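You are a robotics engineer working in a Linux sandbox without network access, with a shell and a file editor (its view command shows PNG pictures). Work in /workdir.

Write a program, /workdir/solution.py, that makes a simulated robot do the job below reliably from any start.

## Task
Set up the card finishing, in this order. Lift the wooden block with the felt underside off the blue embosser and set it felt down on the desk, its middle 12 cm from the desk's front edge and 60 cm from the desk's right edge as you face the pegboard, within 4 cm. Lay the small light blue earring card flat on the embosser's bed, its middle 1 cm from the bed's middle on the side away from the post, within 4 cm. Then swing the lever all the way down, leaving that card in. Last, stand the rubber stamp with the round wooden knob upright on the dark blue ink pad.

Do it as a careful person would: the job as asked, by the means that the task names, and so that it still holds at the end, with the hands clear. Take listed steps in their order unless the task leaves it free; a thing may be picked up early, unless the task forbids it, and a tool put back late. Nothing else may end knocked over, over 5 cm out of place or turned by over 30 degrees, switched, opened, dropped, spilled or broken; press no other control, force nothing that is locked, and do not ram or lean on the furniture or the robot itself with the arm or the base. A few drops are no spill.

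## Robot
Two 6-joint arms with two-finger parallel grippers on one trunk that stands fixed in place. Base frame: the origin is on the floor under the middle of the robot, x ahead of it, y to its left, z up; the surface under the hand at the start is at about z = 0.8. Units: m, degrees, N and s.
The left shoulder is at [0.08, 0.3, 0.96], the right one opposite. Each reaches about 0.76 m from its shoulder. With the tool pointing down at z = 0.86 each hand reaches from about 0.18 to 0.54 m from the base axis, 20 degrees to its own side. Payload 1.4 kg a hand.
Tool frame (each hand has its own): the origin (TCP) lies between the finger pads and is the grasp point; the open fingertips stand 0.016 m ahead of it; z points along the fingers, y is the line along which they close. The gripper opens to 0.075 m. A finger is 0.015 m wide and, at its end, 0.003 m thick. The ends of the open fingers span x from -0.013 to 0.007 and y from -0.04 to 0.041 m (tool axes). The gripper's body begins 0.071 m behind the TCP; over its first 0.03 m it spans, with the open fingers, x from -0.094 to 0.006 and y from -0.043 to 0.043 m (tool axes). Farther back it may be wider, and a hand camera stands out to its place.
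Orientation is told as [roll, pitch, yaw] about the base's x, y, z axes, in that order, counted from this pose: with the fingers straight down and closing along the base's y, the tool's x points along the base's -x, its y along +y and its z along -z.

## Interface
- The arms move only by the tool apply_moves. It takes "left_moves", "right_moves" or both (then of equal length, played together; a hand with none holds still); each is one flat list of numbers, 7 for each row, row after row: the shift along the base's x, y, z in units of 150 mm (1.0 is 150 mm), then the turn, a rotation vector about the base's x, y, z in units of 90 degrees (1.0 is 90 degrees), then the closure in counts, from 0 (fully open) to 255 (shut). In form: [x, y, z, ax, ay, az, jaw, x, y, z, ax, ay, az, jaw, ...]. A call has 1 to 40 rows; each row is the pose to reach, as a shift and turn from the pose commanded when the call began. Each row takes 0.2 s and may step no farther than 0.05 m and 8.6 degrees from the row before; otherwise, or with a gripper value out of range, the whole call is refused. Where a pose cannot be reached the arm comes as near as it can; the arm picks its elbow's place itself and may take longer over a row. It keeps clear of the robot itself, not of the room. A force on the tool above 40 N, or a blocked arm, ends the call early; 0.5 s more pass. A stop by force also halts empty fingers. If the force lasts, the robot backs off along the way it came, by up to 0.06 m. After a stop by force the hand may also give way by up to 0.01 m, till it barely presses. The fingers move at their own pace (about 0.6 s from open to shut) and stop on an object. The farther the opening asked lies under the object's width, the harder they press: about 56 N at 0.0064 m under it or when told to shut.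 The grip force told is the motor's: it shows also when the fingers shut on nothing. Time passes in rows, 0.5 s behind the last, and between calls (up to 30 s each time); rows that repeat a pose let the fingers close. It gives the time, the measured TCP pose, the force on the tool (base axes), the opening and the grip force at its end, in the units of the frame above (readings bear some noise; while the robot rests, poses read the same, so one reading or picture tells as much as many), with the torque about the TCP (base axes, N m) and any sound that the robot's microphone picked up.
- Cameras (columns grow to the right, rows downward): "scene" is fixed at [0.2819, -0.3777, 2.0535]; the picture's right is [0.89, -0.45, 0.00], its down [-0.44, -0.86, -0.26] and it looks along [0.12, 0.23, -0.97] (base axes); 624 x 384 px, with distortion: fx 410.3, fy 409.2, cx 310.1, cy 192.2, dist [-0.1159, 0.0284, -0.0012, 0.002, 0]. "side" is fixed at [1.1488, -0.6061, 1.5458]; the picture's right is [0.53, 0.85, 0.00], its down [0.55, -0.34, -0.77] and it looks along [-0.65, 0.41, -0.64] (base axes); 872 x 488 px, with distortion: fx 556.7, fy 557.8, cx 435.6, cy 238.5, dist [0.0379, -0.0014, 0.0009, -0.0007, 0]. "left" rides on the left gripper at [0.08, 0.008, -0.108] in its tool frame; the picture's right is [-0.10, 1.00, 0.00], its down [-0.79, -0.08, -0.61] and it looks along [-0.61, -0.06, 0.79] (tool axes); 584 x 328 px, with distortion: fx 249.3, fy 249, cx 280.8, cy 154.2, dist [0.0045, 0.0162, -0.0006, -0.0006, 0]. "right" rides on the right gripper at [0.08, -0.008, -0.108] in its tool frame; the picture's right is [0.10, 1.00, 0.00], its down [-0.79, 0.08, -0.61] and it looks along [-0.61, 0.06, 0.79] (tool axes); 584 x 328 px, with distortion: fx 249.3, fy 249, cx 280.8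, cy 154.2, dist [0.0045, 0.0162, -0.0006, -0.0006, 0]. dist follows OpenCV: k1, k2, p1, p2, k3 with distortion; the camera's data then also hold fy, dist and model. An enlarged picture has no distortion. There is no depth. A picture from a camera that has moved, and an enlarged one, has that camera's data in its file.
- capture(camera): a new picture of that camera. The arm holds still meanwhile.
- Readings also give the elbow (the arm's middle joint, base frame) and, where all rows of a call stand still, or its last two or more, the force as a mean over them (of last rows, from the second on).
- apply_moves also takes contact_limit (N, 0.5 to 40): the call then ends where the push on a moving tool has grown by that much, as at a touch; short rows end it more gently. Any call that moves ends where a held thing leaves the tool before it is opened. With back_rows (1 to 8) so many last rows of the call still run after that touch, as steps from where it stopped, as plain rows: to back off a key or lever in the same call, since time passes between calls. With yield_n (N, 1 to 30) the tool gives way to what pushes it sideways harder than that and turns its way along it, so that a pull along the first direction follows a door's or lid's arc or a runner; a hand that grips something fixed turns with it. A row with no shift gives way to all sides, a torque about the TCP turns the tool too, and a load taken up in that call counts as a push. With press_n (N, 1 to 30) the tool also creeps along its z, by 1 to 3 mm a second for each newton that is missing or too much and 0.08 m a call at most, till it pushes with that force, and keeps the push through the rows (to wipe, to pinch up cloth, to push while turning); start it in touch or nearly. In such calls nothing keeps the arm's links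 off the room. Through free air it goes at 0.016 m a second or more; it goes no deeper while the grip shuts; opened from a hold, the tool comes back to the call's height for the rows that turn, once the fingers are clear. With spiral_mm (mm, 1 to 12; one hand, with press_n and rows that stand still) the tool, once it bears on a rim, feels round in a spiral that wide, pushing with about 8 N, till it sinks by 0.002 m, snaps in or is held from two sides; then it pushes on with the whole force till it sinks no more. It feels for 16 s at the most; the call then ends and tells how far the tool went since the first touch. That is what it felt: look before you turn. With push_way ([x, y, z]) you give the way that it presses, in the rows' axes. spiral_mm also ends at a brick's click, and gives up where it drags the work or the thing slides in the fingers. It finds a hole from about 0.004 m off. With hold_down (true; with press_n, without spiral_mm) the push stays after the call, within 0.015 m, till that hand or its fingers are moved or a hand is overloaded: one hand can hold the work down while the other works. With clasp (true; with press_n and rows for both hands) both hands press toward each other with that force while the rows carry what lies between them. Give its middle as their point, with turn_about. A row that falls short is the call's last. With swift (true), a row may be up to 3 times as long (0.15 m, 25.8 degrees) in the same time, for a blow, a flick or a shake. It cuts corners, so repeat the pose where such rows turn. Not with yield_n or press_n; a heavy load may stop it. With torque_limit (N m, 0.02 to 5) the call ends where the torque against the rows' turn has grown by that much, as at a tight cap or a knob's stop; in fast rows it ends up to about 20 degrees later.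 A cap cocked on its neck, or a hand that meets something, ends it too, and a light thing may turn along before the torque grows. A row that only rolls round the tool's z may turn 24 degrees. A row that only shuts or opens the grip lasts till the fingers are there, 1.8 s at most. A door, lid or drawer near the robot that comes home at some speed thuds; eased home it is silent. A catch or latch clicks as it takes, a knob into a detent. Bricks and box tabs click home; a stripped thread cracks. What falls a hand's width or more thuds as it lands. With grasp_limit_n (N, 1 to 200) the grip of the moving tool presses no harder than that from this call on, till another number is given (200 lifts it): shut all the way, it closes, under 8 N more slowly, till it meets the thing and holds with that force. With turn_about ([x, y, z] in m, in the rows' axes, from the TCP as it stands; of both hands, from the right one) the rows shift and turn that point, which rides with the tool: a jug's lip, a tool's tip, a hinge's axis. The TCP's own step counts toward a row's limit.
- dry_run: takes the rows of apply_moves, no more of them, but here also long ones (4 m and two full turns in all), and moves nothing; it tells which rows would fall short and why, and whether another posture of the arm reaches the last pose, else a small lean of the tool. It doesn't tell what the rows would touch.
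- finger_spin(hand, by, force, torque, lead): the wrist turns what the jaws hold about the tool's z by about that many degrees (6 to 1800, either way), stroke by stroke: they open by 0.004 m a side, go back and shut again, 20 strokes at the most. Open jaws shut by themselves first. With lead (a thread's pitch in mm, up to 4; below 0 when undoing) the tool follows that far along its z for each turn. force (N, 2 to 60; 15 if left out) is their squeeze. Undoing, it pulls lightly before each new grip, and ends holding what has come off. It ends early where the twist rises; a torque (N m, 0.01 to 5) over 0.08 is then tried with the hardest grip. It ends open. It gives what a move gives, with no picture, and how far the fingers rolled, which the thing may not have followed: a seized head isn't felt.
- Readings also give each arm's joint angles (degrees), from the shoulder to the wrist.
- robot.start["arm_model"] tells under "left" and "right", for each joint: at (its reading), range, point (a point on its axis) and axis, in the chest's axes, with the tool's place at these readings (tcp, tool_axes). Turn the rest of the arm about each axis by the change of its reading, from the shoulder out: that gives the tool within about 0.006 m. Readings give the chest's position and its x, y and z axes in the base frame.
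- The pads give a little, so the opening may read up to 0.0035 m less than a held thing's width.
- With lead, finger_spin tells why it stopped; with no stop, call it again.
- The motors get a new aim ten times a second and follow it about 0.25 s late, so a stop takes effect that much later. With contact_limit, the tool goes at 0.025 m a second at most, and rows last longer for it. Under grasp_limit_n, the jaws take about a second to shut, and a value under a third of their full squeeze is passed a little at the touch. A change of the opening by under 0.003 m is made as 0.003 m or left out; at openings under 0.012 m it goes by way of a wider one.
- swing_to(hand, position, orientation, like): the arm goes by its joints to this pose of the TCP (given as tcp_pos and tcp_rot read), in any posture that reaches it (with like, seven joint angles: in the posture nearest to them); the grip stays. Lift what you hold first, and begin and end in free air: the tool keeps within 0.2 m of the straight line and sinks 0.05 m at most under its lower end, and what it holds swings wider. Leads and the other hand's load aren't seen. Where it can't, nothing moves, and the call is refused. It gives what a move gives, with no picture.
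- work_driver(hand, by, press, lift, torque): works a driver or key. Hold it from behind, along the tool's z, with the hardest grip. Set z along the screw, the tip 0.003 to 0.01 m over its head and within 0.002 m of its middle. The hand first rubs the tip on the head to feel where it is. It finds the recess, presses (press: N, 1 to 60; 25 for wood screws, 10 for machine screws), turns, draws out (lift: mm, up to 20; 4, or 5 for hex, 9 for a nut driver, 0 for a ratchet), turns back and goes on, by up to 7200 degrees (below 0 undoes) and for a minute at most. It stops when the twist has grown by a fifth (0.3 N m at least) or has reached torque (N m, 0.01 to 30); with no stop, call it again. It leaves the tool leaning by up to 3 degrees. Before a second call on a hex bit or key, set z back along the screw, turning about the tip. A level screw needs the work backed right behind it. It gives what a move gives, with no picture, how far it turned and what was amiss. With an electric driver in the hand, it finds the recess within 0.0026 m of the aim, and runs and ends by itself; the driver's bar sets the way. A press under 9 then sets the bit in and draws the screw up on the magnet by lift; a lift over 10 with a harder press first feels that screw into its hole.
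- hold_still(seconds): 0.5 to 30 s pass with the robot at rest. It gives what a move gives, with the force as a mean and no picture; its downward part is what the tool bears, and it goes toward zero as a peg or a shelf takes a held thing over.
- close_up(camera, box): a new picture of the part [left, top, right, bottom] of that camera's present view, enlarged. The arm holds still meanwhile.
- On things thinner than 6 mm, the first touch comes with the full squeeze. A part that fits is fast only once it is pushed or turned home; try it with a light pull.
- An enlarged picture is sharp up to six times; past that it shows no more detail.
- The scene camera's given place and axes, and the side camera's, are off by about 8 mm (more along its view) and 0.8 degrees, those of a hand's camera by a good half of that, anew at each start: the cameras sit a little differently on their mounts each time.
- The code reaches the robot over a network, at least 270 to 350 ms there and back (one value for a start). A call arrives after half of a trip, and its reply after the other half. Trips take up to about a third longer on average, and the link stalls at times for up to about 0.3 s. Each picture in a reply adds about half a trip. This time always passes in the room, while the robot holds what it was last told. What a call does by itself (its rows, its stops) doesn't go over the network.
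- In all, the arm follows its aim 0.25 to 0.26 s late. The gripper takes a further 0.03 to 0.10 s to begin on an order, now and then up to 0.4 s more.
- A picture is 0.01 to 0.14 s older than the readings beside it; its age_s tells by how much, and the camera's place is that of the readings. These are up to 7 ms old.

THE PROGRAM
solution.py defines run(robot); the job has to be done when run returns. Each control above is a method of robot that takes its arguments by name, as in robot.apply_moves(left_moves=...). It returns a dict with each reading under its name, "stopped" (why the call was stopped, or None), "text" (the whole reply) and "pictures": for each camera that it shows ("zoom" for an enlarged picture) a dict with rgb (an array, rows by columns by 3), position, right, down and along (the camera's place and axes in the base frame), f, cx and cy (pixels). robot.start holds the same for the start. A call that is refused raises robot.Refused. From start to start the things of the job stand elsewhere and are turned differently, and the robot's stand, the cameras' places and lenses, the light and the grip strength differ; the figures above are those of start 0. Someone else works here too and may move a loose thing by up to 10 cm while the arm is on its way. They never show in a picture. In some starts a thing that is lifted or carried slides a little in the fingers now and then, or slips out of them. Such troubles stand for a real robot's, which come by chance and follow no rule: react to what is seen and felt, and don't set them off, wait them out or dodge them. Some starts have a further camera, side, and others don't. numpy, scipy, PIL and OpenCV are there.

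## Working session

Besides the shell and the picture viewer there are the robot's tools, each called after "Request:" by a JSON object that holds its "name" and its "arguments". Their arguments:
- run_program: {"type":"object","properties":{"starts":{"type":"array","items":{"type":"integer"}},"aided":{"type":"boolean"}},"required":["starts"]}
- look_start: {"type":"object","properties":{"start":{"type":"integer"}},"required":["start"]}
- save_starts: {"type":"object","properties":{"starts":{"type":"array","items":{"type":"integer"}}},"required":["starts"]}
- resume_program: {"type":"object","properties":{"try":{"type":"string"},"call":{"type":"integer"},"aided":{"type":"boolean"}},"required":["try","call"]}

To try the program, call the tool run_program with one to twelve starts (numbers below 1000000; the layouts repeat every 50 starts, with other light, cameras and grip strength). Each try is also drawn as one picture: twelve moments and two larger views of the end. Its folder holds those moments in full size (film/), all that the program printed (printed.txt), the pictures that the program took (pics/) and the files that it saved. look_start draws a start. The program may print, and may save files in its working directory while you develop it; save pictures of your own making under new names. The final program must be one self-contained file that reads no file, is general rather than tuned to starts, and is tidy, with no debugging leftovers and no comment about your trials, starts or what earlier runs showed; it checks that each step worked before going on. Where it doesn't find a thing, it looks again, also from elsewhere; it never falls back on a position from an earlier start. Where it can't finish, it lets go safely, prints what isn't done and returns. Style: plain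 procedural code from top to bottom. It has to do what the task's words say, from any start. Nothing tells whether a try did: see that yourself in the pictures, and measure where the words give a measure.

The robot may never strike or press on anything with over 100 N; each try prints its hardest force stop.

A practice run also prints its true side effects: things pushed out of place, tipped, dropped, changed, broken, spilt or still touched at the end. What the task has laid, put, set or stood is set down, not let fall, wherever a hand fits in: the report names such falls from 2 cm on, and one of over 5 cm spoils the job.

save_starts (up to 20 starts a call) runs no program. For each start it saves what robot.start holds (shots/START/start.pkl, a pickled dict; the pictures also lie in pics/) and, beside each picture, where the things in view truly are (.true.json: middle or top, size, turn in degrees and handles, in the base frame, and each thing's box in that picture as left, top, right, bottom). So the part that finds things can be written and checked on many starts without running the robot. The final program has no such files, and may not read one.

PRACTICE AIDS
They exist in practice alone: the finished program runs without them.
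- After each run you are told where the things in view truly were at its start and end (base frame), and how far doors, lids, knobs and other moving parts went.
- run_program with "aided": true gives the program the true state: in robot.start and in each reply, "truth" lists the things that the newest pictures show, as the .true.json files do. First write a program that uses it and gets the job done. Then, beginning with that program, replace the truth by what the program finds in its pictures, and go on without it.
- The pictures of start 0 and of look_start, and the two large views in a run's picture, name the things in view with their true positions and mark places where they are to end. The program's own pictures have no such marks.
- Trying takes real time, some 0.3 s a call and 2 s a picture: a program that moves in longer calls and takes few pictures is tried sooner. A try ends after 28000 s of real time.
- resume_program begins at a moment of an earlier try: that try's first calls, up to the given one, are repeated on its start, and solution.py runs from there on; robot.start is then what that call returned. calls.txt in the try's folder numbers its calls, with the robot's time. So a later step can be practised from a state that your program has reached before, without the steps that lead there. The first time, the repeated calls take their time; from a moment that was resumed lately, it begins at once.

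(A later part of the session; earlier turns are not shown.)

```bash
cd /workdir; ls; cat build.sh; wc -l src/* dev/wrap.py; cat src/a_head.py src/b_motion.py
```

```text
build.sh
dev
pics
runs
shots
solution.py
src
start0
#!/bin/bash
cd /workdir; cat src/a_head.py src/b_motion.py src/c_vision.py src/d_task.py > solution.py
if [ "$1" != final ]; then cat dev/wrap.py >> solution.py; echo "$1" >> solution.py; fi
python3 -c "import ast;ast.parse(open('solution.py').read())"
  119 src/a_head.py
  220 src/b_motion.py
  268 src/c_vision.py
  424 src/d_task.py
   69 dev/wrap.py
 1100 total
"""Card finishing: block off the embosser, card in, lever down, stamp onto the ink pad.

The fixed camera gives the layout. The arms are soft and their readings are off by
up to some centimetres, so each grasp and push is aimed with that hand's own camera.
Lengths are in metres and angles in degrees.
"""
import itertools

import cv2
import numpy as np
from scipy.optimize import least_squares
from scipy.spatial.transform import Rotation

DESK_Z = 0.8
UP = np.array([0.0, 0.0, 1.0])
TIP = np.array([0.0, 0.0, 0.016])      # the fingertips in the tool frame
OPEN = 0.075

robot = None
now = {}        # the latest readings
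aim = {}        # per hand: the commanded position and orientation
jaw = {}        # per hand: the commanded opening
white = {}      # per camera: the logarithm of the desk's colour
mount = {}      # per hand: how far its camera sits from the given place (tool frame)
world = {}      # where the desk's edges and the things were last seen


# ---------------------------------------------------------------- geometry

def turn(vector):
    """Rotation matrix of a rotation vector."""
    return cv2.Rodrigues(np.radians(np.asarray(vector, float)))[0]


def turn_vector(matrix):
    return Rotation.from_matrix(matrix).as_rotvec(degrees=True)


def heading(yaw):
    return np.array([np.cos(np.radians(yaw)), np.sin(np.radians(yaw)), 0.0])


def half_turn(angle):
    """The same line's angle between -90 and 90."""
    return (angle + 90) % 180 - 90


def apart(a, b):
    """Horizontal distance."""
    return float(np.hypot(a[0] - b[0], a[1] - b[1]))


def at_height(point, z):
    return np.array([point[0], point[1], z])


def placed(thing, points):
    """Points of a thing's own frame in the base frame."""
    return thing['at'] + points @ turn([0, 0, thing['yaw']]).T


def pose(hand):
    """Measured position and orientation of the tool."""
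    rot = Rotation.from_euler('xyz', now[hand + '_tcp_rot'], degrees=True).as_matrix()
    return np.array(now[hand + '_tcp_pos']), rot @ np.diag([-1.0, 1.0, -1.0])


def down(yaw, lean=0):
    """Fingers down and leaning toward yaw; the camera looks that way too."""
    return turn([0, 0, yaw]) @ turn([0, -lean, 0]) @ np.diag([-1.0, 1.0, -1.0])


def sideways(yaw, dip):
    """Fingers toward yaw, dipping below the level, one above the other; the camera is on their left."""
    return down(yaw, 90 - dip) @ turn([0, 0, 90])


def rounded_box(size, centre, radius=0.0, pitch=0.0):
    """Points that span a box with rounded edges."""
    corners = np.array(list(itertools.product((-1, 1), repeat=3))) * (np.array(size) / 2 - radius)
    if radius:
        ways = np.array([w for w in itertools.product(range(-2, 3), repeat=3) if any(w)], float)
        ways /= np.linalg.norm(ways, axis=1, keepdims=True)
        corners = (corners[:, None] + radius * ways).reshape(-1, 3)
    return np.unique(corners.round(5), axis=0) @ turn([0, pitch, 0]).T + centre


# The embosser's frame: origin under the middle of its plate, x toward the post.
BED_Z = 0.012
PIVOT = np.array([0.051, 0.0, 0.030])
HANDLE = rounded_box((0.033, 0.030, 0.0105), (-0.004, 0, 0.1215), 0.0035, 49)
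RIDGE = HANDLE[HANDLE[:, 2].argmax()] * [1, 0, 1]
CARD_SPOT = np.array([-0.015, 0.0, BED_Z])      # 1 cm from the bed's middle, away from the post

# Each thing as convex parts with their colours, standing on z = 0, long side along x.
SHAPES = {
    'card': [('light blue', rounded_box((0.060, 0.045, 0.001), (0, 0, 0.0005)))],
    'block': [('wood', rounded_box((0.070, 0.040, 0.023), (0, 0, 0.0225), 0.004))],
    'pad': [('dark blue', rounded_box((0.085, 0.060, 0.014), (0, 0, 0.007), 0.002))],
    'stamp': [('wood', rounded_box((0.058, 0.029, 0.011), (0, 0, 0.013), 0.002)),
              ('wood', rounded_box((0.030, 0.030, 0.030), (0, 0, 0.063), 0.015)),
              ('wood', rounded_box((0.014, 0.014, 0.050), (0, 0, 0.038), 0.007))],
    'embosser': [('blue', rounded_box((0.130, 0.144, BED_Z), (0, 0, BED_Z / 2), 0.002)),
                 ('black', HANDLE)],
}

# A finger's cross sections: z, its reach along -x, its thickness (tool frame).
FINGER = [(0.016, -0.006, 0.003), (0.0, -0.017, 0.007), (-0.033, -0.044, 0.022), (-0.06, -0.095, 0.03)]

# What to keep clear of: boxes by their low and high corners, in each thing's frame.
BOXES = {
    'embosser': [((-0.065, -0.072, 0), (0.065, 0.072, BED_Z)), ((0.005, -0.02, 0.03), (0.065, 0.02, 0.09)),
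                 ((-0.02, -0.016, 0.09), (0.04, 0.016, 0.138))],
    'block': [((-0.035, -0.02, 0), (0.035, 0.02, 0.034))],
    'pad': [((-0.043, -0.03, 0), (0.043, 0.03, 0.015))],
    'stamp': [((-0.031, -0.016, 0), (0.031, 0.016, 0.02)), ((-0.015, -0.015, 0.02), (0.015, 0.015, 0.078))],
}


# ---------------------------------------------------------------- the arms

STIFFNESS = np.array([60, 85, 1, 80, 10.5, 10, 10])         # N m a radian
FRICTION = np.array([0.2, 0.8, 0, 0.5, 0.3, 0.3, 0.5])      # how far each joint trails its command


def call(control, **arguments):
    reply = getattr(robot, control)(**arguments)
    now.update(reply)
    return reply


def joints(hand):
    return np.array(now[hand + '_joint angles'], float)


def chain(hand, angles):
    """The tool's position and orientation at these joint angles, and each joint's axis and a point on it."""
    model = robot.start['arm_model'][hand]
    rot, origin = np.transpose(robot.start['chest axes']), np.array(robot.start['chest position'])
    axes, points = [], []
    for axis, point, change in zip(np.array(model['axis']), np.array(model['point']), angles - model['at']):
        axes.append(rot @ axis)
        points.append(origin + rot @ point)
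        step = turn(axis * change)
        origin, rot = origin + rot @ (point - step @ point), rot @ step
    return origin + rot @ model['tcp'], rot @ np.transpose(model['tool_axes']), np.array(axes), np.array(points)


def solve(hand, position, rot):
    """Joint angles for a pose, and the least room that a joint has left (below 0: out of reach)."""
    model = robot.start['arm_model'][hand]
    low, high = np.transpose(model['range'])
    angles = np.array([bearing(hand, position) * np.sign(model['axis'][0][2]), 30, 0, 90, 30, 90, 0], float)
    for _ in range(60):
        reached, turned, axes, points = chain(hand, angles)
        miss = np.r_[position - reached, 0.2 * np.radians(turn_vector(rot @ turned.T))]
        if np.linalg.norm(miss) < 1e-4:
            return angles, min(angles[3] - 20, np.minimum(angles - low, high - angles)[high > low].min())
        jacobian = np.c_[np.cross(axes, reached - points), 0.2 * axes].T
        step = np.degrees(jacobian.T @ np.linalg.solve(jacobian @ jacobian.T + 1e-5 * np.eye(6), miss))
        angles = np.clip(angles + step * min(1, 25 / np.abs(step).max()), low, high)
    return angles, -1


def shoulder(hand):
    return np.add(robot.start['chest position'], robot.start['arm_model'][hand]['point'][0])


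def bearing(hand, point):
    """The direction from the shoulder to a point."""
    x, y = point[:2] - shoulder(hand)[:2]
    return np.degrees(np.arctan2(y, x))


def play(hand, path, hold=3, **options):
    """Sends the tool along a list of poses and keeps track of the commanded pose."""
    path = list(path) + [path[-1]] * hold
    closure = round(255 * (1 - jaw[hand] / OPEN))
    while path:
        position, rot = aim[hand]
        rows = []
        while path and len(rows) < 40 and np.linalg.norm(turn_vector(path[0][1] @ rot.T)) < 160:
            aim[hand] = path.pop(0)
            rows.append([*(aim[hand][0] - position) / 0.15, *turn_vector(aim[hand][1] @ rot.T) / 90, closure])
        try:
            reply = call('apply_moves', **{hand + '_moves': [float(v) for row in rows for v in row]}, **options)
        except robot.Refused:
            aim[hand] = position, rot
            raise
        if reply['stopped']:
            aim[hand] = pose(hand)
            raise RuntimeError(reply['stopped'])


def eased(count):
    return (1 - np.cos(np.pi * np.arange(1, count + 1) / count)) / 2


def line(hand, position, rot, step):
    """Rows from the commanded pose straight to another, gently started and ended."""
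    start, start_rot = aim[hand]
    rotation = turn_vector(rot @ start_rot.T)
    count = int(1.6 * max(np.linalg.norm(position - start) / step, np.linalg.norm(rotation) / 8)) + 1
    return [(start + share * (position - start), turn(share * rotation) @ start_rot) for share in eased(count)]


def move(hand, position, rot, step=0.03, within=None):
    """Goes straight to a pose, leading each joint by its friction; with within, till the reading is that near."""
    goal, room = solve(hand, position, rot)
    if room == -1:
        raise RuntimeError('a pose is out of reach')
    for attempt in range(4):
        way = np.sign(goal - joints(hand)) * (np.abs(goal - joints(hand)) > 0.12)
        lead = way * FRICTION
        if attempt:
            trail = solve(hand, *aim[hand])[0] - joints(hand)
            lead = np.where(way == 0, trail, way * np.maximum(FRICTION, way * trail))
        play(hand, line(hand, *chain(hand, goal + lead)[:2], step))
        if within is None or np.linalg.norm(pose(hand)[0] - position) < within:
            return


def swing(hand, position, rot):
    """A long move through free air by the joints, never dipping under the straight line."""
    start, (goal, room) = solve(hand, *aim[hand])[0], solve(hand, position, rot)
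    if room == -1:
        raise RuntimeError('a pose is out of reach')
    for count in itertools.count(3, 2):
        path = [aim[hand]]
        for share in eased(count):
            point, turned = chain(hand, start + share * (goal - start))[:2]
            path.append((at_height(point, max(point[2], (1 - share) * aim[hand][0][2] + share * position[2])), turned))
        if all(np.linalg.norm(b[0] - a[0]) < 0.045 and np.linalg.norm(turn_vector(b[1] @ a[1].T)) < 8.3
               for a, b in zip(path, path[1:])):
            return play(hand, path[1:])


def grip(hand, opening, force=200):
    jaw[hand] = opening
    play(hand, [aim[hand]], hold=0, grasp_limit_n=force)


def holds(hand, width):
    return abs(now[hand + '_finger_gap'] - width) < 0.007 and now[hand + '_gripper_force'] > 4


def set_down(hand, position, rot):
    """Lowers what the hand holds till it stands, then takes the push off."""
    for depth in (0.01, 0.02, 0.03):
        move(hand, position - depth * UP, rot, step=0.005)
        if pose(hand)[0][2] > position[2] - depth + 0.006:
            return play(hand, line(hand, *pose(hand), 0.005))
    raise RuntimeError('nothing took the weight')


def box_distance(points, names):
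    """Distance of points from the named things, below 0 inside them."""
    least = np.full(points.shape[:-1], 1.0)
    for name in names:
        if world.get(name):
            local = (points - world[name]['at']) @ turn([0, 0, world[name]['yaw']])
            for low, high in BOXES[name]:
                out = np.maximum(low - local, local - high)
                least = np.minimum(least, np.linalg.norm(np.maximum(out, 0), axis=-1) + np.minimum(out.max(axis=-1), 0))
    return least


def hand_points(opening):
    """Points all over the fingers, the gripper's body and its camera, in the tool frame."""
    heights, backs, thicknesses = np.array(FINGER)[::-1].T
    points = [(x, side * (opening / 2 + y), z) for z in np.linspace(-0.06, 0.005, 6) for side in (-1, 1)
              for x in np.linspace(np.interp(z, heights, backs), 0.006, 4)
              for y in (0, np.interp(z, heights, thicknesses))]
    points += itertools.product(np.linspace(-0.094, 0.006, 6), np.linspace(-0.05, 0.05, 6), (-0.07, -0.1))
    points += itertools.product(np.linspace(0.03, 0.105, 4), (-0.025, 0, 0.025), (-0.097, -0.135))
    return np.array(points)


def choose(hand, points, orientations, opening, avoid, back=0.08):
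    """The first orientation in which the hand reaches the points, also from farther back, clear of things."""
    body = hand_points(opening)
    for rot in orientations:
        stations = [point - distance * rot[:, 2] for point in points for distance in (0, back)]
        if (all(box_distance(station + body @ rot.T, avoid).min() > 0.006 for station in stations)
                and all(solve(hand, station, rot)[1] > 5 for station in stations)):
            return rot
    raise RuntimeError('no way to get the hand there')


def rise(hand, height):
    """Draws the hand back along its fingers, then up."""
    position, rot = pose(hand)
    if position[2] < height - 0.01:
        back = position - rot[:, 2] * min(0.06, (height - position[2]) / max(-rot[2, 2], 0.1))
        move(hand, back, rot, step=0.02)
        if back[2] < height - 0.01 and solve(hand, at_height(back, height), rot)[1] > 0:
            move(hand, at_height(back, height), rot)


def travel(hand, position, rot):
    """Gets the empty hand to a pose above the desk, over whatever stands in the way."""
    body = hand_points(OPEN)
    here = pose(hand)
    low = min(here[0][2], position[2])
    for height in (low, max(low, DESK_Z + 0.12), max(low, DESK_Z + 0.2)):
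        stations = [here] + [(at_height(p, max(p[2], height)), r) for p, r in (here, (position, rot))] + [(position, rot)]
        angles = [solve(hand, *station)[0] for station in stations]
        swept = np.array([point + body @ turned.T for a, b in zip(angles, angles[1:])
                          for point, turned, _, _ in (chain(hand, a + s * (b - a)) for s in np.linspace(0, 1, 12))])
        if swept[12:24, :, 2].min() > DESK_Z + 0.02 and box_distance(swept[12:24], BOXES).min() > 0.03:
            break
    for station in angles[1:]:
        if np.abs(station - joints(hand)).max() > 3 or station is angles[-1]:
            swing(hand, *chain(hand, station)[:2])


def park(hand):
    """Takes the arm beside the robot, out of the fixed camera's way."""
    yaw = 80 * np.sign(shoulder(hand)[1])
    place = at_height(shoulder(hand) + 0.3 * heading(yaw), DESK_Z + 0.2)
    if apart(pose(hand)[0], place) > 0.03:
        rise(hand, DESK_Z + 0.13)
        travel(hand, place, down(yaw, 10))


def way_round(start, goal, avoid, margin):
    """The point to head for on the desk so as to get from start to goal past the named things."""
    edge = front_x(start[1])
    vias = [at_height((edge + x, y), DESK_Z) for x in np.arange(0.045, 0.27, 0.01)
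            for y in np.arange(min(start[1], goal[1]) - 0.08, max(start[1], goal[1]) + 0.08, 0.01)]
    vias = np.array([at_height(goal, DESK_Z)] + [via for via in vias if apart(via, start) > 0.03])
    cost = 0.02 * (np.arange(len(vias)) > 0)
    for end in (start, goal):
        legs = at_height(end, DESK_Z) - vias
        crowding = np.maximum(margin - box_distance(vias + np.linspace(0, 1, 40)[:, None, None] * legs, avoid), 0)
        cost += np.linalg.norm(legs, axis=1) * (1 + 400 * crowding.mean(axis=0))
    return at_height(vias[cost.argmin()], goal[2])
```

```bash
cd /workdir; cat src/c_vision.py
```

```text
# ---------------------------------------------------------------- pictures

def project(picture, points):
    """Pixels of points in the base frame; far outside the picture where they can't be seen."""
    axes = np.array([picture['right'], picture['down'], picture['along']])
    local = (points - np.array(picture['position'])) @ axes.T
    depth = np.maximum(local[..., 2], 1e-3)
    x, y = np.clip(local[..., 0] / depth, -2, 2), np.clip(local[..., 1] / depth, -2, 2)
    k1, k2, p1, p2, k3 = picture.get('dist', np.zeros(5))
    r2 = x * x + y * y
    radial = np.where(r2 < 2.2, 1 + r2 * (k1 + r2 * (k2 + r2 * k3)), 3)
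    u = x * radial + 2 * p1 * x * y + p2 * (r2 + 2 * x * x)
    v = y * radial + 2 * p2 * x * y + p1 * (r2 + 2 * y * y)
    return np.stack([picture['f'] * u + picture['cx'],
                     picture.get('fy', picture['f']) * v + picture['cy']], axis=-1)


def sample(image, pixels):
    return cv2.remap(image, pixels.astype(np.float32), None, cv2.INTER_LINEAR)


def fill(shape, outlines):
    """Mask of the convex hulls of some sets of pixels."""
    mask = np.zeros(shape[:2], np.uint8)
    for pixels in outlines:
        hull = cv2.convexHull(np.round(pixels * 16).astype(np.int32))
        cv2.fillConvexPoly(mask, hull, 1, shift=4)
    return mask


def ramp(value, zero, one):
    return np.clip((value - zero) / (one - zero), 0, 1)


def desk_colour(rgb):
    """The desk is the brightest large area of a picture."""
    image = cv2.GaussianBlur(rgb.astype(np.float32), (0, 0), 1.0)
    grey = image.mean(axis=2)
    bright = grey >= np.percentile(grey, 75)
    usable = (grey > 0.75 * np.percentile(grey, 85)) & (image.max(axis=2) < 250)
    colour = np.median(np.log(image[usable if usable.sum() > 500 else bright] + 8), axis=0)
    return colour - colour.mean() + np.log(np.median(grey[bright]) + 8)


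def finger_parts(hand, sections):
    """The two fingers as they stand now, in the tool frame."""
    half = max(now[hand + '_finger_gap'], 0) / 2
    return [np.array([(x, side * (half + y), z) for z, back, thickness in sections
                      for x in (0.006, back) for y in (0, thickness)]) for side in (-1, 1)]


def measure_mount(picture, hand):
    """Where the hand's camera really sits, from where it sees the two fingertips."""
    grid = np.array(list(itertools.product(np.arange(-22, 22.5, 0.5), repeat=2)))
    position, rot = pose(hand)
    shifts = []
    for finger in finger_parts(hand, FINGER[:2]):
        points, normals, _ = outline_points(picture, [('black', finger)], lambda p: position + p @ rot.T)
        pixels = project(picture, position + points @ rot.T)
        near_tip = pixels[:, 1] < pixels[:, 1].min() + 22
        pixels, normals = pixels[near_tip] + grid[:, None], 1.5 * normals[near_tip]
        contrast = sample(picture['tone'], pixels + normals) / (sample(picture['tone'], pixels - normals) + 0.1)
        score = np.tanh(np.log(contrast.mean(axis=2) + 0.01) / 0.25).mean(axis=1)
        if score.max() < 0.5:
            return None
        shifts.append(grid[score.argmax()])
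    if np.abs(shifts[0] - shifts[1]).max() > 12:
        return None
    tips = position + np.array([part.mean(axis=0) for part in finger_parts(hand, FINGER[:2])]) @ rot.T
    target = project(picture, tips) + shifts
    return least_squares(lambda d: np.r_[(project(picture, tips - rot @ d) - target).ravel(), d / 0.006],
                         np.zeros(3), x_scale=0.001).x


def read_colours(picture, camera):
    """Adds to a picture how well each pixel matches each colour, and which pixels show the room."""
    picture = dict(picture, camera=camera)
    image = cv2.GaussianBlur(picture['rgb'].astype(np.float32), (0, 0), 0.9)
    red, green, blue = np.moveaxis(np.log(image + 8) - white[camera].astype(np.float32), 2, 0)
    light = picture['light'] = (red + green + blue) / 3
    picture['tone'] = np.sqrt(image)
    bluish = ramp(blue - red, -0.08, 0.25) * ramp(blue - red, 1.0, 0.8) * (image[..., 0] < 248)
    picture['light blue'] = bluish * ramp(light, -1.5, -1.2)
    picture['blue'] = np.maximum(ramp(blue - red, -0.05, 0.08) * ramp(light, -0.25, -0.5),
                                 0.7 * ramp(blue - red, -0.3, -0.15) * ramp(light, -0.9, -1.2))
    picture['dark blue'] = bluish * ramp(light, -0.2, -0.5) * ramp(blue - green, 0.06, 0.18)
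    picture['wood'] = ramp(red - blue, 0.2, 0.45) * ramp(green - blue, 0.06, 0.18) * ramp(red - green, 0.02, 0.07)
    picture['black'] = ramp(light, -0.6, -1.0) * ramp(green - red, 0.12, 0.04) * ramp(red - blue, 0.4, 0.25)
    picture['free'] = np.ones(light.shape, np.float32)
    if camera in ('left', 'right'):
        if mount.get(camera) is None and now[camera + '_finger_gap'] > 0.03:
            mount[camera] = measure_mount(picture, camera)
        picture['tcp'], rot = pose(camera)
        if mount.get(camera) is not None:
            picture['position'] = picture['position'] + rot @ mount[camera]
        fingers = fill(light.shape, [project(picture, picture['tcp'] + part @ rot.T)
                                     for part in finger_parts(camera, FINGER)])
        fingers[int(0.72 * len(fingers)):] = 1
        picture['free'] -= cv2.dilate(fingers, np.ones((9, 9), np.uint8))
    return picture


def top_view(picture, image, xs, ys, z):
    """An image as seen from above on the level z; rows go along x and columns along y."""
    x, y = np.meshgrid(xs, ys, indexing='ij')
    return sample(image, project(picture, np.dstack([x, y, np.full(x.shape, z)])))


def search(picture, name, near, reach, yaws):
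    """Best place and turn of a thing's outline around a point, and its score from 0 to 1."""
    colour = SHAPES[name][0][0]
    parts = [points for part_colour, points in SHAPES[name] if part_colour == colour]
    cell, eye = 0.002, np.array(picture['position'])
    level = near[2] + parts[0][:, 2].max()
    templates = []
    for yaw in yaws:
        rays = [near + points @ turn([0, 0, yaw]).T - eye for points in parts]
        templates.append([(eye + ray * ((level - eye[2]) / np.minimum(ray[:, 2:], -0.02)) - near)[:, 1::-1] / cell
                          for ray in rays])
    half = int(min(max(np.abs(part).max() for template in templates for part in template), 90)) + 6
    steps = (np.ones(2) * reach / cell).astype(int)
    xs, ys = (near[i] + cell * np.arange(-half - steps[i], half + steps[i] + 1) for i in (0, 1))
    view = top_view(picture, (picture[colour] - 0.5) * picture['free'], xs, ys, level)
    best = (-1, near, 0)
    for yaw, template in zip(yaws, templates):
        inside = fill((2 * half + 1,) * 2, [part + half for part in template])
        ring = cv2.dilate(inside, np.ones((9, 9), np.uint8)) - inside
        kernel = (inside / inside.sum() - ring / max(ring.sum(), 1)).astype(np.float32)
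        _, score, _, (column, row) = cv2.minMaxLoc(cv2.matchTemplate(view, kernel, cv2.TM_CCORR))
        if score > best[0]:
            best = (score, near + cell * np.array([row - steps[0], column - steps[1], 0]), yaw)
    return best


def outline_points(picture, parts, place):
    """Points along the visible outline of the parts: in the thing's frame, their outward ways, their colours."""
    hulls = []
    for _, points in parts:
        pixels = project(picture, place(points)).astype(np.float32)
        order = cv2.convexHull(pixels, returnPoints=False).ravel()
        hulls.append((points[order], pixels[order]))
    points, normals, colours = [], [], []
    for index, (corners, pixels) in enumerate(hulls):
        sides = np.roll(pixels, -1, axis=0) - pixels
        lengths = np.linalg.norm(sides, axis=1)
        ends = np.cumsum(lengths)
        for distance in (np.arange(64) + 0.5) / 64 * ends[-1]:
            i = np.searchsorted(ends, distance)
            share = 1 - (ends[i] - distance) / lengths[i]
            pixel = tuple(map(float, pixels[i] + share * sides[i]))
            if all(cv2.pointPolygonTest(other, pixel, True) < -2 for _, other in hulls[index + 1:]) and all(
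                    cv2.pointPolygonTest(other, pixel, True) < -2
                    for (colour, _), (_, other) in zip(parts, hulls[:index]) if colour == parts[index][0]):
                points.append(corners[i] + share * (corners[(i + 1) % len(corners)] - corners[i]))
                normals.append(np.array([sides[i, 1], -sides[i, 0]]) / lengths[i])
                colours.append(parts[index][0])
    return np.array(points), np.array(normals), np.array(colours)


def fit(picture, parts, start, yaw, height_doubt):
    """Fits a thing's outline to the picture's edges.

    A hand's camera is also allowed a tilt about the tool, so that the result is
    the thing's true offset from the tool, added to the tool's reading.
    """
    centre = picture.get('tcp', start)
    doubt = np.array([1, 1, height_doubt, 90, 3.5, 3.5, 0.6] if 'tcp' in picture
                     else [1, 1, 1e-4, 90, 0.01, 0.01, 1.0])
    first = np.r_[start, yaw, 0, 0, 0]

    def place(points, state):
        return centre + (state[:3] + points @ turn([0, 0, state[3]]).T - centre) @ turn([*state[4:6], 0]).T

    state = first
    per_metre = picture['f'] / np.linalg.norm(start - picture['position'])
    for window in (0.009, 0.006, 0.004, 0.0025, 0.0025):
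        points, normals, colours = outline_points(picture, parts, lambda p: place(p, state))
        pixels = project(picture, place(points, state))
        span = max(3, int(window * per_metre))
        steps = np.arange(-span - 3, span + 4)
        across = pixels[:, None] + steps[:, None] * normals[:, None]
        tone = sample(picture['tone'], across)
        match = sum(sample(picture[c], across) * (colours == c)[:, None] for c in set(colours))
        free = sample(picture['free'], across)
        drop = np.clip(match[:, :-6] - match[:, 6:], 0, 1) * (free[:, :-6] * free[:, 6:] > 0.99)
        edge = np.linalg.norm(tone[:, 4:-2] - tone[:, 2:-4], axis=2)
        strength = drop * np.sqrt(edge) * np.exp(-0.5 * (steps[3:-3] / span) ** 2)
        peak = strength.argmax(axis=1)
        good = drop[np.arange(len(peak)), peak] > 0.3
        if good.sum() < 12:
            return None
        weight = edge ** 3 * (np.abs(np.arange(2 * span + 1) - peak[:, None]) <= 2) + 1e-9
        edges = pixels + normals * ((weight * steps[3:-3]).sum(axis=1) / weight.sum(axis=1))[:, None]

        def misses(trial):
            return ((project(picture, place(points, trial)) - edges) * normals).sum(axis=1)[good] + trial[6]

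        def cost(trial):
            miss = misses(trial) / (span / 3)
            return np.r_[0.6 * np.sign(miss) * np.sqrt(np.log1p(miss ** 2)), (trial - first) / doubt]

        state = least_squares(cost, state, x_scale=[1e-3] * 3 + [1] * 4, max_nfev=12).x
    agreeing = np.sum(np.abs(misses(state)) < max(1.5, 0.0012 * per_metre))
    visible = max(np.sum(free[:, span + 3] > 0.99), 1)
    return dict(at=state[:3], yaw=state[3], tilt=state[4:6], bias=state[6],
                agree=agreeing / visible, visible=visible / len(points))


def locate(picture, name, near, reach, height_doubt=0.008):
    """The thing's place ('at', under its middle) and 'yaw' in a picture, or None."""
    yaws = np.arange(-40, 41, 5) if name == 'embosser' else np.arange(-90, 90, 7.5)
    score, start, yaw = search(picture, name, np.asarray(near, float), reach, yaws)
    if apart(start, near) > 0.02:
        score, start, yaw = search(picture, name, start, 0.02, yaws)
    if score < 0.25:
        return None
    fits = [fit(picture, SHAPES[name], start, yaw + quarter, height_doubt)
            for quarter in ((0, 90) if name in ('card', 'pad') else (0,))]
    fits = [found for found in fits if found and found['agree'] > 0.55 and found['visible'] > 0.4]
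    return max(fits, key=lambda found: found['agree'] * found['visible'], default=None)


def without(picture, *names):
    """The picture with some known things masked out."""
    outlines = [project(picture, placed(world[name], 1.1 * rounded_box(np.subtract(high, low), np.add(low, high) / 2)))
                for name in names if world.get(name) for low, high in BOXES[name]]
    return dict(picture, free=picture['free'] * (1 - fill(picture['free'].shape, outlines)))


def levelled(picture, found):
    """A hand's picture with the tilt taken out that the fit of a thing has shown."""
    back = turn([*found['tilt'], 0]).T
    return dict(picture, position=picture['tcp'] + back @ (picture['position'] - picture['tcp']),
                **{axis: back @ picture[axis] for axis in ('right', 'down', 'along')})


def desk_edge(picture, start, way, length, reach):
    """The desk's straight edge near a line, which has the desk on its left.

    Gives a point of the edge and its direction, or None.
    """
    along, across = np.arange(0, length, 0.004), np.arange(-reach, reach, 0.001)
    inward = np.cross(UP, way)
    pixels = project(picture, start + along[:, None, None] * way + across[:, None] * inward)
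    light, free = sample(picture['light'], pixels), sample(picture['free'], pixels) > 0.99
    rise = np.zeros(light.shape)
    rise[:, 4:-4] = np.tanh((light[:, 8:] - light[:, :-8]) / 0.7) * (free[:, 8:] & free[:, :-8])
    rise *= np.roll(light, -8, axis=1) > -0.9
    rows, best = np.arange(len(along))[:, None], (0, None)
    for slope in np.arange(-0.1, 0.1, 0.002 / length):
        columns = np.arange(len(across)) + np.round(slope * (along - length / 2) / 0.001).astype(int)[:, None]
        columns = columns.clip(0, len(across) - 1)
        total = rise[rows, columns].sum(axis=0)
        if total.max() > best[0]:
            best = (total.max(), columns[:, total.argmax()])
    if best[0] < 12:
        return None
    columns = (best[1][:, None] + np.arange(-5, 6)).clip(1, len(across) - 2)
    shine = np.exp(light)
    steepness = np.maximum(shine[rows, columns + 1] - shine[rows, columns - 1], 1e-6) ** 3
    offsets = (steepness * across[columns]).sum(axis=1) / steepness.sum(axis=1)
    good = rise[rows[:, 0], best[1]] > 0.4
    middle = along[good].mean()
    offset, slope = least_squares(lambda line: (line[0] + line[1] * (along - middle) - offsets)[good],
                                  [np.median(offsets[good]), 0], loss='soft_l1', f_scale=0.001).x
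    return start + middle * way + offset * inward, (way + slope * inward) / np.hypot(1, slope)
```

```bash
cd /workdir; cat src/d_task.py
```

```text
# ---------------------------------------------------------------- finding things

def capture(camera):
    return read_colours(call('capture', camera=camera)['pictures'][camera], camera)


def front_x(y):
    point, way = world['front']
    return point[0] + (y - point[1]) * way[0] / way[1]


def read_layout():
    """Finds the desk's edges and the things in the fixed camera's last picture."""
    picture = dict(world['scene'], position=world['scene']['position'] + world['shift'])
    front = desk_edge(picture, np.array([0.3, 0.6, DESK_Z]), heading(-90), 1.3, 0.2)
    if front is None:
        raise RuntimeError("the desk's front edge is not in sight")
    world['front'] = front
    world['right'] = desk_edge(picture, np.array([front_x(-0.85) + 0.02, -0.85, DESK_Z]),
                               np.cross(UP, front[1]), 0.35, 0.3) or world.get('right')
    middle = np.array([front_x(0) + 0.19, 0, DESK_Z])
    world['embosser'] = locate(picture, 'embosser', middle, (0.16, 0.4))
    if world['embosser'] is None:
        raise RuntimeError('the embosser is not in sight')
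    world['pad'] = locate(without(picture, 'embosser'), 'pad', middle, (0.19, 0.55))
    block = locate(picture, 'block', placed(world['embosser'], BED_Z * UP), 0.08)
    if block is None or box_distance(block['at'], ['embosser']) > 0.005:
        block = locate(picture, 'block', middle - [0, 0.2, 0], (0.17, 0.25))
    world['block'] = block
    world['stamp'] = locate(without(picture, 'block'), 'stamp', middle + [0, 0.2, 0], (0.17, 0.3))
    world['card'] = locate(without(picture, 'embosser', 'pad'), 'card', middle - [0.02, 0.25, 0], (0.18, 0.45))


def survey():
    for hand in ('left', 'right'):
        park(hand)
    world['scene'] = capture('scene')
    read_layout()


def known(name):
    if not world.get(name):
        raise RuntimeError(f'the {name} is not in sight')
    return world[name]


def look(hand, name, reach=0.12, height_doubt=0.008):
    """Finds a thing with the hand's camera, near where it was last seen."""
    picture = capture(hand)
    masked = without(picture, 'embosser', 'pad') if name == 'card' else picture
    world[name] = locate(masked, name, known(name)['at'], reach, height_doubt)
    return known(name), picture


def close_in(hand, name, grasp_pose, back=0.08):
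    """Looks at a thing from behind its grasp pose till the hand stands in line with it; gives that pose."""
    position, rot = grasp_pose(known(name))
    travel(hand, position - back * rot[:, 2], rot)
    for distance in (0.6 * back, None, None, None):
        position, rot = grasp_pose(look(hand, name)[0])
        here, turned = pose(hand)
        aside = np.linalg.norm(np.cross(position - here, rot[:, 2]))
        if distance is None and aside < 0.012 and np.linalg.norm(turn_vector(rot @ turned.T)) < 8:
            return position, rot
        if aside > 0.025:
            rise(hand, here[2] + 0.03)
            travel(hand, position - back * rot[:, 2], rot)
        else:
            move(hand, position - 0.6 * back * rot[:, 2], rot)
    raise RuntimeError(f'the {name} does not hold still')


def begin():
    """First look round; lines the fixed camera up with the right hand's."""
    survey()
    seen = world['embosser']['at']
    rot = choose('right', [seen + [-0.07, -0.08, 0.1]], [down(50, lean) for lean in (15, 25, 35)], OPEN, BOXES, 0.05)
    travel('right', seen + [-0.07, -0.08, 0.1] - 0.05 * rot[:, 2], rot)
    world['shift'] = world['shift'] + (look('right', 'embosser', 0.06)[0]['at'] - seen) * [1, 1, 0]
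    read_layout()
    for y in (-0.6, -0.68):
        if not world['right']:
            travel('right', np.array([front_x(y) + 0.03, y, DESK_Z + 0.2]), down(-50, 10))
            world['right'] = desk_edge(capture('right'), np.array([front_x(y) + 0.02, -0.88, DESK_Z]),
                                       np.cross(UP, world['front'][1]), 0.3, 0.2)
    if not world['right']:
        raise RuntimeError("the desk's right edge is not in sight")


# ---------------------------------------------------------------- the block

def block_goal():
    """12 cm from the desk's front edge and 60 cm from its right edge."""
    point, way = world['front']
    return point + way * (way @ (world['right'][0] - point) - 0.6) + 0.12 * np.cross(UP, way)


def block_grasp(block):
    yaw = half_turn(block['yaw'] - 60) + 60
    centre = block['at'] + 0.027 * UP
    rot = choose('right', [centre], [down(yaw + flip, lean) for flip in (0, -180) for lean in (45, 30, 55, 15, 0)],
                 0.065, ['embosser', 'stamp'])
    return centre + 0.007 * rot[:, 0] * [1, 1, 0], rot


def move_block():
    hand, goal = 'right', block_goal()
    if apart(known('block')['at'], goal) < 0.02:
        return
    if world['card'] and apart(world['card']['at'], goal) < 0.085:
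        slide_card_near_edge()
        survey()
    grip(hand, 0.065)
    position, rot = close_in(hand, 'block', block_grasp)
    move(hand, position, rot, step=0.01, within=0.005)
    grip(hand, 0, force=30)
    if not holds(hand, 0.039):
        raise RuntimeError('the fingers missed the block')
    offset = pose(hand)[0] - world['block']['at']
    twist = next((twist for twist in (0, 30, -30, 60, -60, 90, -90)
                  if solve(hand, goal + offset, turn([0, 0, twist]) @ rot)[1] > 5), 0)
    target, target_rot = goal + turn([0, 0, twist]) @ offset, turn([0, 0, twist]) @ rot
    lifted = pose(hand)[0] + 0.014 * UP
    move(hand, lifted, rot, step=0.006, within=0.005)
    via = way_round(lifted, target, ['pad', 'stamp'], 0.055)
    move(hand, at_height(via, lifted[2]), target_rot, step=0.02)
    move(hand, target + 0.014 * UP, target_rot, step=0.015, within=0.005)
    set_down(hand, target, target_rot)
    grip(hand, 0.065)
    world['block'] = dict(at=goal, yaw=world['block']['yaw'] + twist)
    survey()
    if apart(known('block')['at'], block_goal()) > 0.025:
        raise RuntimeError('the block is not at its place')


# ---------------------------------------------------------------- the card

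PINCH_Y = -0.57     # beside the robot, where the right hand has room in front of the desk


def pad_on(point, rot):
    """The TCP that brings the lowest spot of the shut fingertips to a point."""
    return point - rot @ (TIP + [0.002, 0, 0])


def drag(hand, point, shift, rot, within):
    """Presses the shut fingertips lightly on a point of the card and draws it along."""
    press = dict(hold=0, press_n=3, push_way=[0, 0, -1])
    move(hand, pad_on(point, rot) + 0.008 * UP, rot, step=0.012, within=0.004)
    start_aim = aim[hand][0]
    try:
        play(hand, [aim[hand]] * 8, **press)
        start = fingertip(hand)
        if abs(start[2] - point[2]) > 0.015:
            raise RuntimeError('the fingertips did not land on the card')
        for gain in (1, 0.7, 0.7, 0.7, 0.7, 0.7, 0.7):
            left = (start + shift - fingertip(hand)) * [1, 1, 0]
            if np.linalg.norm(left) < within:
                break
            play(hand, line(hand, aim[hand][0] + gain * left, aim[hand][1], 0.015), **press)
        slack = start_aim + (fingertip(hand) - start) * [1, 1, 0]
        play(hand, line(hand, slack + 0.006 * UP, aim[hand][1], 0.015), hold=0)
    finally:
        play(hand, line(hand, aim[hand][0] + 0.07 * UP, aim[hand][1], 0.02), hold=0)
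        # Pressing has shifted the commanded pose by an unknown amount; this sets it anew.
        call('swing_to', hand=hand, position=now[hand + '_tcp_pos'], orientation=now[hand + '_tcp_rot'],
             like=now[hand + '_joint angles'])
        aim[hand] = pose(hand)


def fingertip(hand):
    position, rot = pose(hand)
    return position + rot @ TIP


def slide_card_near_edge():
    """The card is too thin to be picked off the desk, so it is first slid to the front edge."""
    hand = 'right'
    grip(hand, 0)
    for _ in range(12):
        card = known('card')['at']
        goal = np.array([front_x(PINCH_Y) + 0.05, PINCH_Y, card[2]])
        if abs(card[1] - goal[1]) < 0.035 and card[0] < goal[0] + 0.025:
            return
        yaws = (0, -30, 30, 60, 90) if card[1] > -0.4 else (-45, 0)
        ahead = card + np.clip(way_round(card, goal, BOXES, 0.055) - card, -0.2, 0.2)
        rot = choose(hand, [card + 0.016 * UP, ahead + 0.016 * UP],
                     [down(yaw, lean) for yaw in yaws for lean in range(0, 60, 8)], 0, ['embosser', 'stamp'])
        travel(hand, pad_on(card, rot) - 0.06 * rot[:, 2], rot)
        seen = look(hand, 'card')[0]['at']
        if apart(seen, card) > 0.03:
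            continue
        shift = ahead - at_height(seen, ahead[2])
        drag(hand, seen - 0.006 * shift / np.linalg.norm(shift), shift, rot, 0.012)
        world['card']['at'] = seen + shift
    raise RuntimeError('the card does not follow the fingers')


def slide_card_over_edge():
    """Slides the card till a part of it juts out; gives how far inside the edge its middle lies."""
    hand = 'right'
    rot = down(-90)
    for _ in range(6):
        near = known('card')['at']
        travel(hand, np.array([max(near[0], front_x(near[1]) + 0.05), near[1] - 0.01, DESK_Z + 0.08]), rot)
        card, picture = look(hand, 'card')
        if abs(card['at'][1] - PINCH_Y) > 0.06:
            raise RuntimeError('the card has been moved')
        edge = desk_edge(levelled(picture, card), np.array([front_x(card['at'][1]), card['at'][1] + 0.04, card['at'][2]]),
                         heading(-90), 0.2, 0.045)
        if edge is None:
            raise RuntimeError("the desk's edge is not in sight")
        inward = np.cross(UP, edge[1])
        inside = (card['at'] - edge[0]) @ inward
        extent = ((placed(card, SHAPES['card'][0][1]) - card['at']) @ inward).max()
        wanted = np.clip(extent - 0.019, 0.006, 0.011)
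        if inside < wanted + 0.0035:
            return inside
        shift = -inward * (inside - wanted if inside < 0.06 else inside - 0.035)
        drag(hand, card['at'] + 0.009 * inward, shift, rot, 0.002)
        card['at'] = card['at'] + shift
    raise RuntimeError('the card does not come over the edge')


def pinch_card(inside):
    """Takes the jutting part by its faces; gives the card's corners in the tool frame."""
    hand, rot = 'right', sideways(10, 12)
    grip(hand, 0.036)
    travel(hand, known('card')['at'] + [-0.04, 0, 0.11], rot)
    for height in (0.075, None):
        card, picture = look(hand, 'card', 0.07, 0.02)
        corners = placed(card, SHAPES['card'][0][1])
        jut = np.maximum(card['at'][0] - inside - corners[:, 0], 0) + 1e-6
        target = np.array([card['at'][0] - inside - 0.017, np.average(corners[:, 1], weights=jut), card['at'][2] + 0.006])
        if height:
            rot = turn([*np.clip(card['tilt'], -7, 7), 0]) @ rot
            move(hand, target + [-0.015, 0, height], rot)
    move(hand, target + [-0.04, 0, 0.045], rot)
    move(hand, target - 0.035 * heading(10), rot, step=0.012, within=0.004)
    move(hand, target, rot, step=0.006, within=0.003)
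    grip(hand, 0, force=20)
    level = turn([0, 0, 10]) @ sideways(0, 0)
    held = (corners - at_height(pose(hand)[0], card['at'][2])) @ level
    move(hand, target + [0.005, 0, 0.018], rot, step=0.006)
    move(hand, target + [0.06, 0, 0.035], sideways(10, 25), step=0.012)
    if not holds(hand, 0):
        raise RuntimeError('the fingers missed the card')
    return held


def put_card_on_bed(held):
    hand, dip = 'right', 30
    length = held[:, 2].max()
    spot = placed(world['embosser'], CARD_SPOT)
    carry_z = DESK_Z + 0.028 + length * np.sin(np.radians(45))
    block = known('block')['at']
    move(hand, np.array([front_x(PINCH_Y) + 0.14, PINCH_Y + 0.04, carry_z]), sideways(-5, 45), step=0.02)
    move(hand, np.array([block[0] + 0.07, block[1] - 0.05, carry_z]), sideways(15, 45), step=0.025)
    yaw = world['embosser']['yaw'] + 42
    move(hand, at_height(spot + [-0.035, -0.09, 0], carry_z + 0.005), sideways(yaw, 38), step=0.02)
    embosser, _ = look(hand, 'embosser')
    level = turn([*embosser['tilt'], 0])
    flat = held.mean(axis=0) @ sideways(yaw, 0).T
    far_end = placed(embosser, CARD_SPOT) - flat + length * heading(yaw)
    rot = sideways(yaw, dip)
    target = far_end - length * rot[:, 2]
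    move(hand, target - 0.03 * heading(yaw) + 0.012 * UP, level @ rot, step=0.012)
    move(hand, target + 0.008 * UP, level @ rot, step=0.008, within=0.004)
    move(hand, target - 0.002 * UP, level @ rot, step=0.004)
    if not holds(hand, 0):
        raise RuntimeError('the card slipped out of the fingers')
    grip(hand, 0.022)
    tip = fingertip(hand)
    steep = level @ sideways(yaw, 55)
    move(hand, tip - 0.028 * heading(yaw) + 0.003 * UP - steep @ TIP, steep, step=0.004)
    world['card'] = dict(at=placed(embosser, CARD_SPOT), yaw=0)
    rise(hand, DESK_Z + 0.11)


def lay_card():
    slide_card_near_edge()
    put_card_on_bed(pinch_card(slide_card_over_edge()))
    capture('right')


# ---------------------------------------------------------------- the lever

def over_handle(hand, tip, yaw):
    """An orientation with the fingers closing along the lever, as upright as the reach allows."""
    side = np.sign(shoulder(hand)[1])
    across = bearing(hand, tip + [0, 0.047 * side, 0])
    yaw = side * min(side * yaw + 90, side * across + 110)
    for lean in range(0, 45):
        rot = turn(lean * heading(across - 90)) @ down(yaw)
        angles, room = solve(hand, tip - rot @ TIP, rot)
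        if room > 0 and angles[3] > 32:
            return rot
    raise RuntimeError('the lever is out of reach')


def push(hand, tip, rot, force):
    """Commands the arm so far beyond a pose that its soft joints push there with this force."""
    angles = solve(hand, tip - rot @ TIP, rot)[0]
    _, _, axes, points = chain(hand, angles)
    bend = np.degrees(np.cross(axes, tip - points) @ force / STIFFNESS)
    play(hand, line(hand, *chain(hand, angles + bend)[:2], 0.012), hold=1)


def swing_lever():
    """Two fingertips astride the handle's ridge push nearly straight down, so the embosser can't slide."""
    ridge = placed(known('embosser'), RIDGE)
    hand = 'left' if ridge[1] > 0.02 else 'right'
    park('right' if hand == 'left' else 'left')
    grip(hand, 0.009)
    rot = over_handle(hand, ridge + 0.05 * UP, world['embosser']['yaw'])
    travel(hand, ridge + 0.05 * UP - rot @ TIP, rot)
    for height in (0.02, 0.012, -0.004):
        embosser, _ = look(hand, 'embosser', 0.12 if height > 0.015 else 0.02)
        ridge = placed(embosser, RIDGE)
        rot = over_handle(hand, ridge + 0.02 * UP, embosser['yaw'])
        move(hand, ridge + height * UP - rot @ TIP, rot, step=0.008, within=0.002 if height > 0 else None)
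    capture(hand)
    pivot, axis = placed(embosser, PIVOT), heading(embosser['yaw'] - 90)
    arm = fingertip(hand) - pivot
    force, angle, stalls = 4, 0, 0

    def push_on(force, angle):
        tip = pivot + turn(np.clip(angle, 0, 50) * axis) @ arm
        slant = np.interp(angle, (0, 45), (5, -8))
        push(hand, tip, over_handle(hand, tip + 0.02 * UP, embosser['yaw']), -force * turn(-slant * axis) @ UP)
        offset = fingertip(hand) - pivot
        angle = np.degrees(np.arctan2(np.cross(arm, offset) @ axis, arm @ offset))
        return angle, np.linalg.norm(offset - turn(angle * axis) @ arm)

    for i in range(45):
        before, (angle, astray) = angle, push_on(force, angle)
        if i % 5 == 4: capture(hand)
        stalls = stalls + 1 if angle - before < 1.0 else 0
        if astray > 0.025 or angle > 58 or force > 36 or (stalls >= 3 and angle > 38):
            break
        force += 2 if angle - before < 2.5 else 0
    capture(hand)
    while force > -2:
        force -= 3
        angle, _ = push_on(force, angle)
    rise(hand, pose(hand)[0][2] + 0.05)


# ---------------------------------------------------------------- the stamp

def stamp_plan(stamp):
    """An orientation to take the knob in, and the twist that lines the stamp up with the pad."""
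    knob, over_pad = stamp['at'] + KNOB_Z * UP, at_height(known('pad')['at'], DESK_Z + PAD_Z + KNOB_Z)
    twist = half_turn(world['pad']['yaw'] - stamp['yaw'])
    middle = (bearing('left', knob) + bearing('left', over_pad) - twist) / 2
    for lean, change in itertools.product(range(10, 55, 8), (0, 20, -20, 40, -40)):
        try:
            rot = choose('left', [knob], [down(middle + change, lean)], 0.055, ['embosser'])
            choose('left', [over_pad], [turn([0, 0, twist]) @ rot], 0.055, ['embosser'])
            return rot, twist
        except RuntimeError:
            continue
    raise RuntimeError('no way to carry the stamp to the pad')


KNOB_Z, PAD_Z = 0.061, 0.015


def stand_stamp():
    hand = 'left'
    survey()
    grip(hand, 0.055)
    position, rot = close_in(hand, 'stamp', lambda stamp: (stamp['at'] + KNOB_Z * UP, stamp_plan(stamp)[0]))
    move(hand, position, rot, step=0.01, within=0.004)
    grip(hand, 0, force=30)
    if not holds(hand, 0.029):
        raise RuntimeError('the fingers missed the stamp')
    stamp, pad = world['stamp'], world['pad']
    offset = rot.T @ (pose(hand)[0] - stamp['at'])
    carry_z = pose(hand)[0][2] - stamp['at'][2] + DESK_Z + PAD_Z + 0.014
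    move(hand, at_height(pose(hand)[0], carry_z), rot, step=0.008)
    for _ in range(3):
        target_rot = turn([0, 0, half_turn(pad['yaw'] - stamp['yaw'])]) @ rot
        here = pose(hand)[0]
        via = way_round(here, at_height(pad['at'], carry_z), ['embosser'], 0.04)
        if apart(via, pad['at']) > 0.05:
            move(hand, via, turn(turn_vector(target_rot @ rot.T) / 2) @ rot, step=0.02)
            here = via
        expected = pad['at']
        move(hand, at_height(expected + 0.05 * (here - expected) / max(apart(here, expected), 0.05), carry_z), target_rot, step=0.02)
        world['stamp'] = dict(at=pose(hand)[0] - target_rot @ offset, yaw=pad['yaw'])
        pad, _ = look(hand, 'pad')
        if apart(pad['at'], expected) < 0.04:
            break
    target = pad['at'] + PAD_Z * UP + target_rot @ offset
    move(hand, target + 0.012 * UP, target_rot, step=0.012, within=0.003)
    set_down(hand, target, target_rot)
    grip(hand, 0.055)
    move(hand, pose(hand)[0] - 0.06 * target_rot[:, 2], target_rot, step=0.012)
    world['stamp'] = dict(at=pad['at'] + PAD_Z * UP, yaw=pad['yaw'])
    look(hand, 'stamp')


# ---------------------------------------------------------------- the job

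def set_up(given):
    global robot
    robot = given
    for state in (now, aim, jaw, white, mount, world):
        state.clear()
    now.update(robot.start)
    world['shift'] = np.zeros(3)
    for hand in ('left', 'right'):
        aim[hand], jaw[hand] = pose(hand), OPEN
    for camera, picture in robot.start['pictures'].items():
        white[camera] = desk_colour(picture['rgb'])
        read_colours(picture, camera)


def run(given):
    set_up(given)
    for step in (begin, move_block, lay_card, swing_lever, stand_stamp):
        step()
    survey()
```

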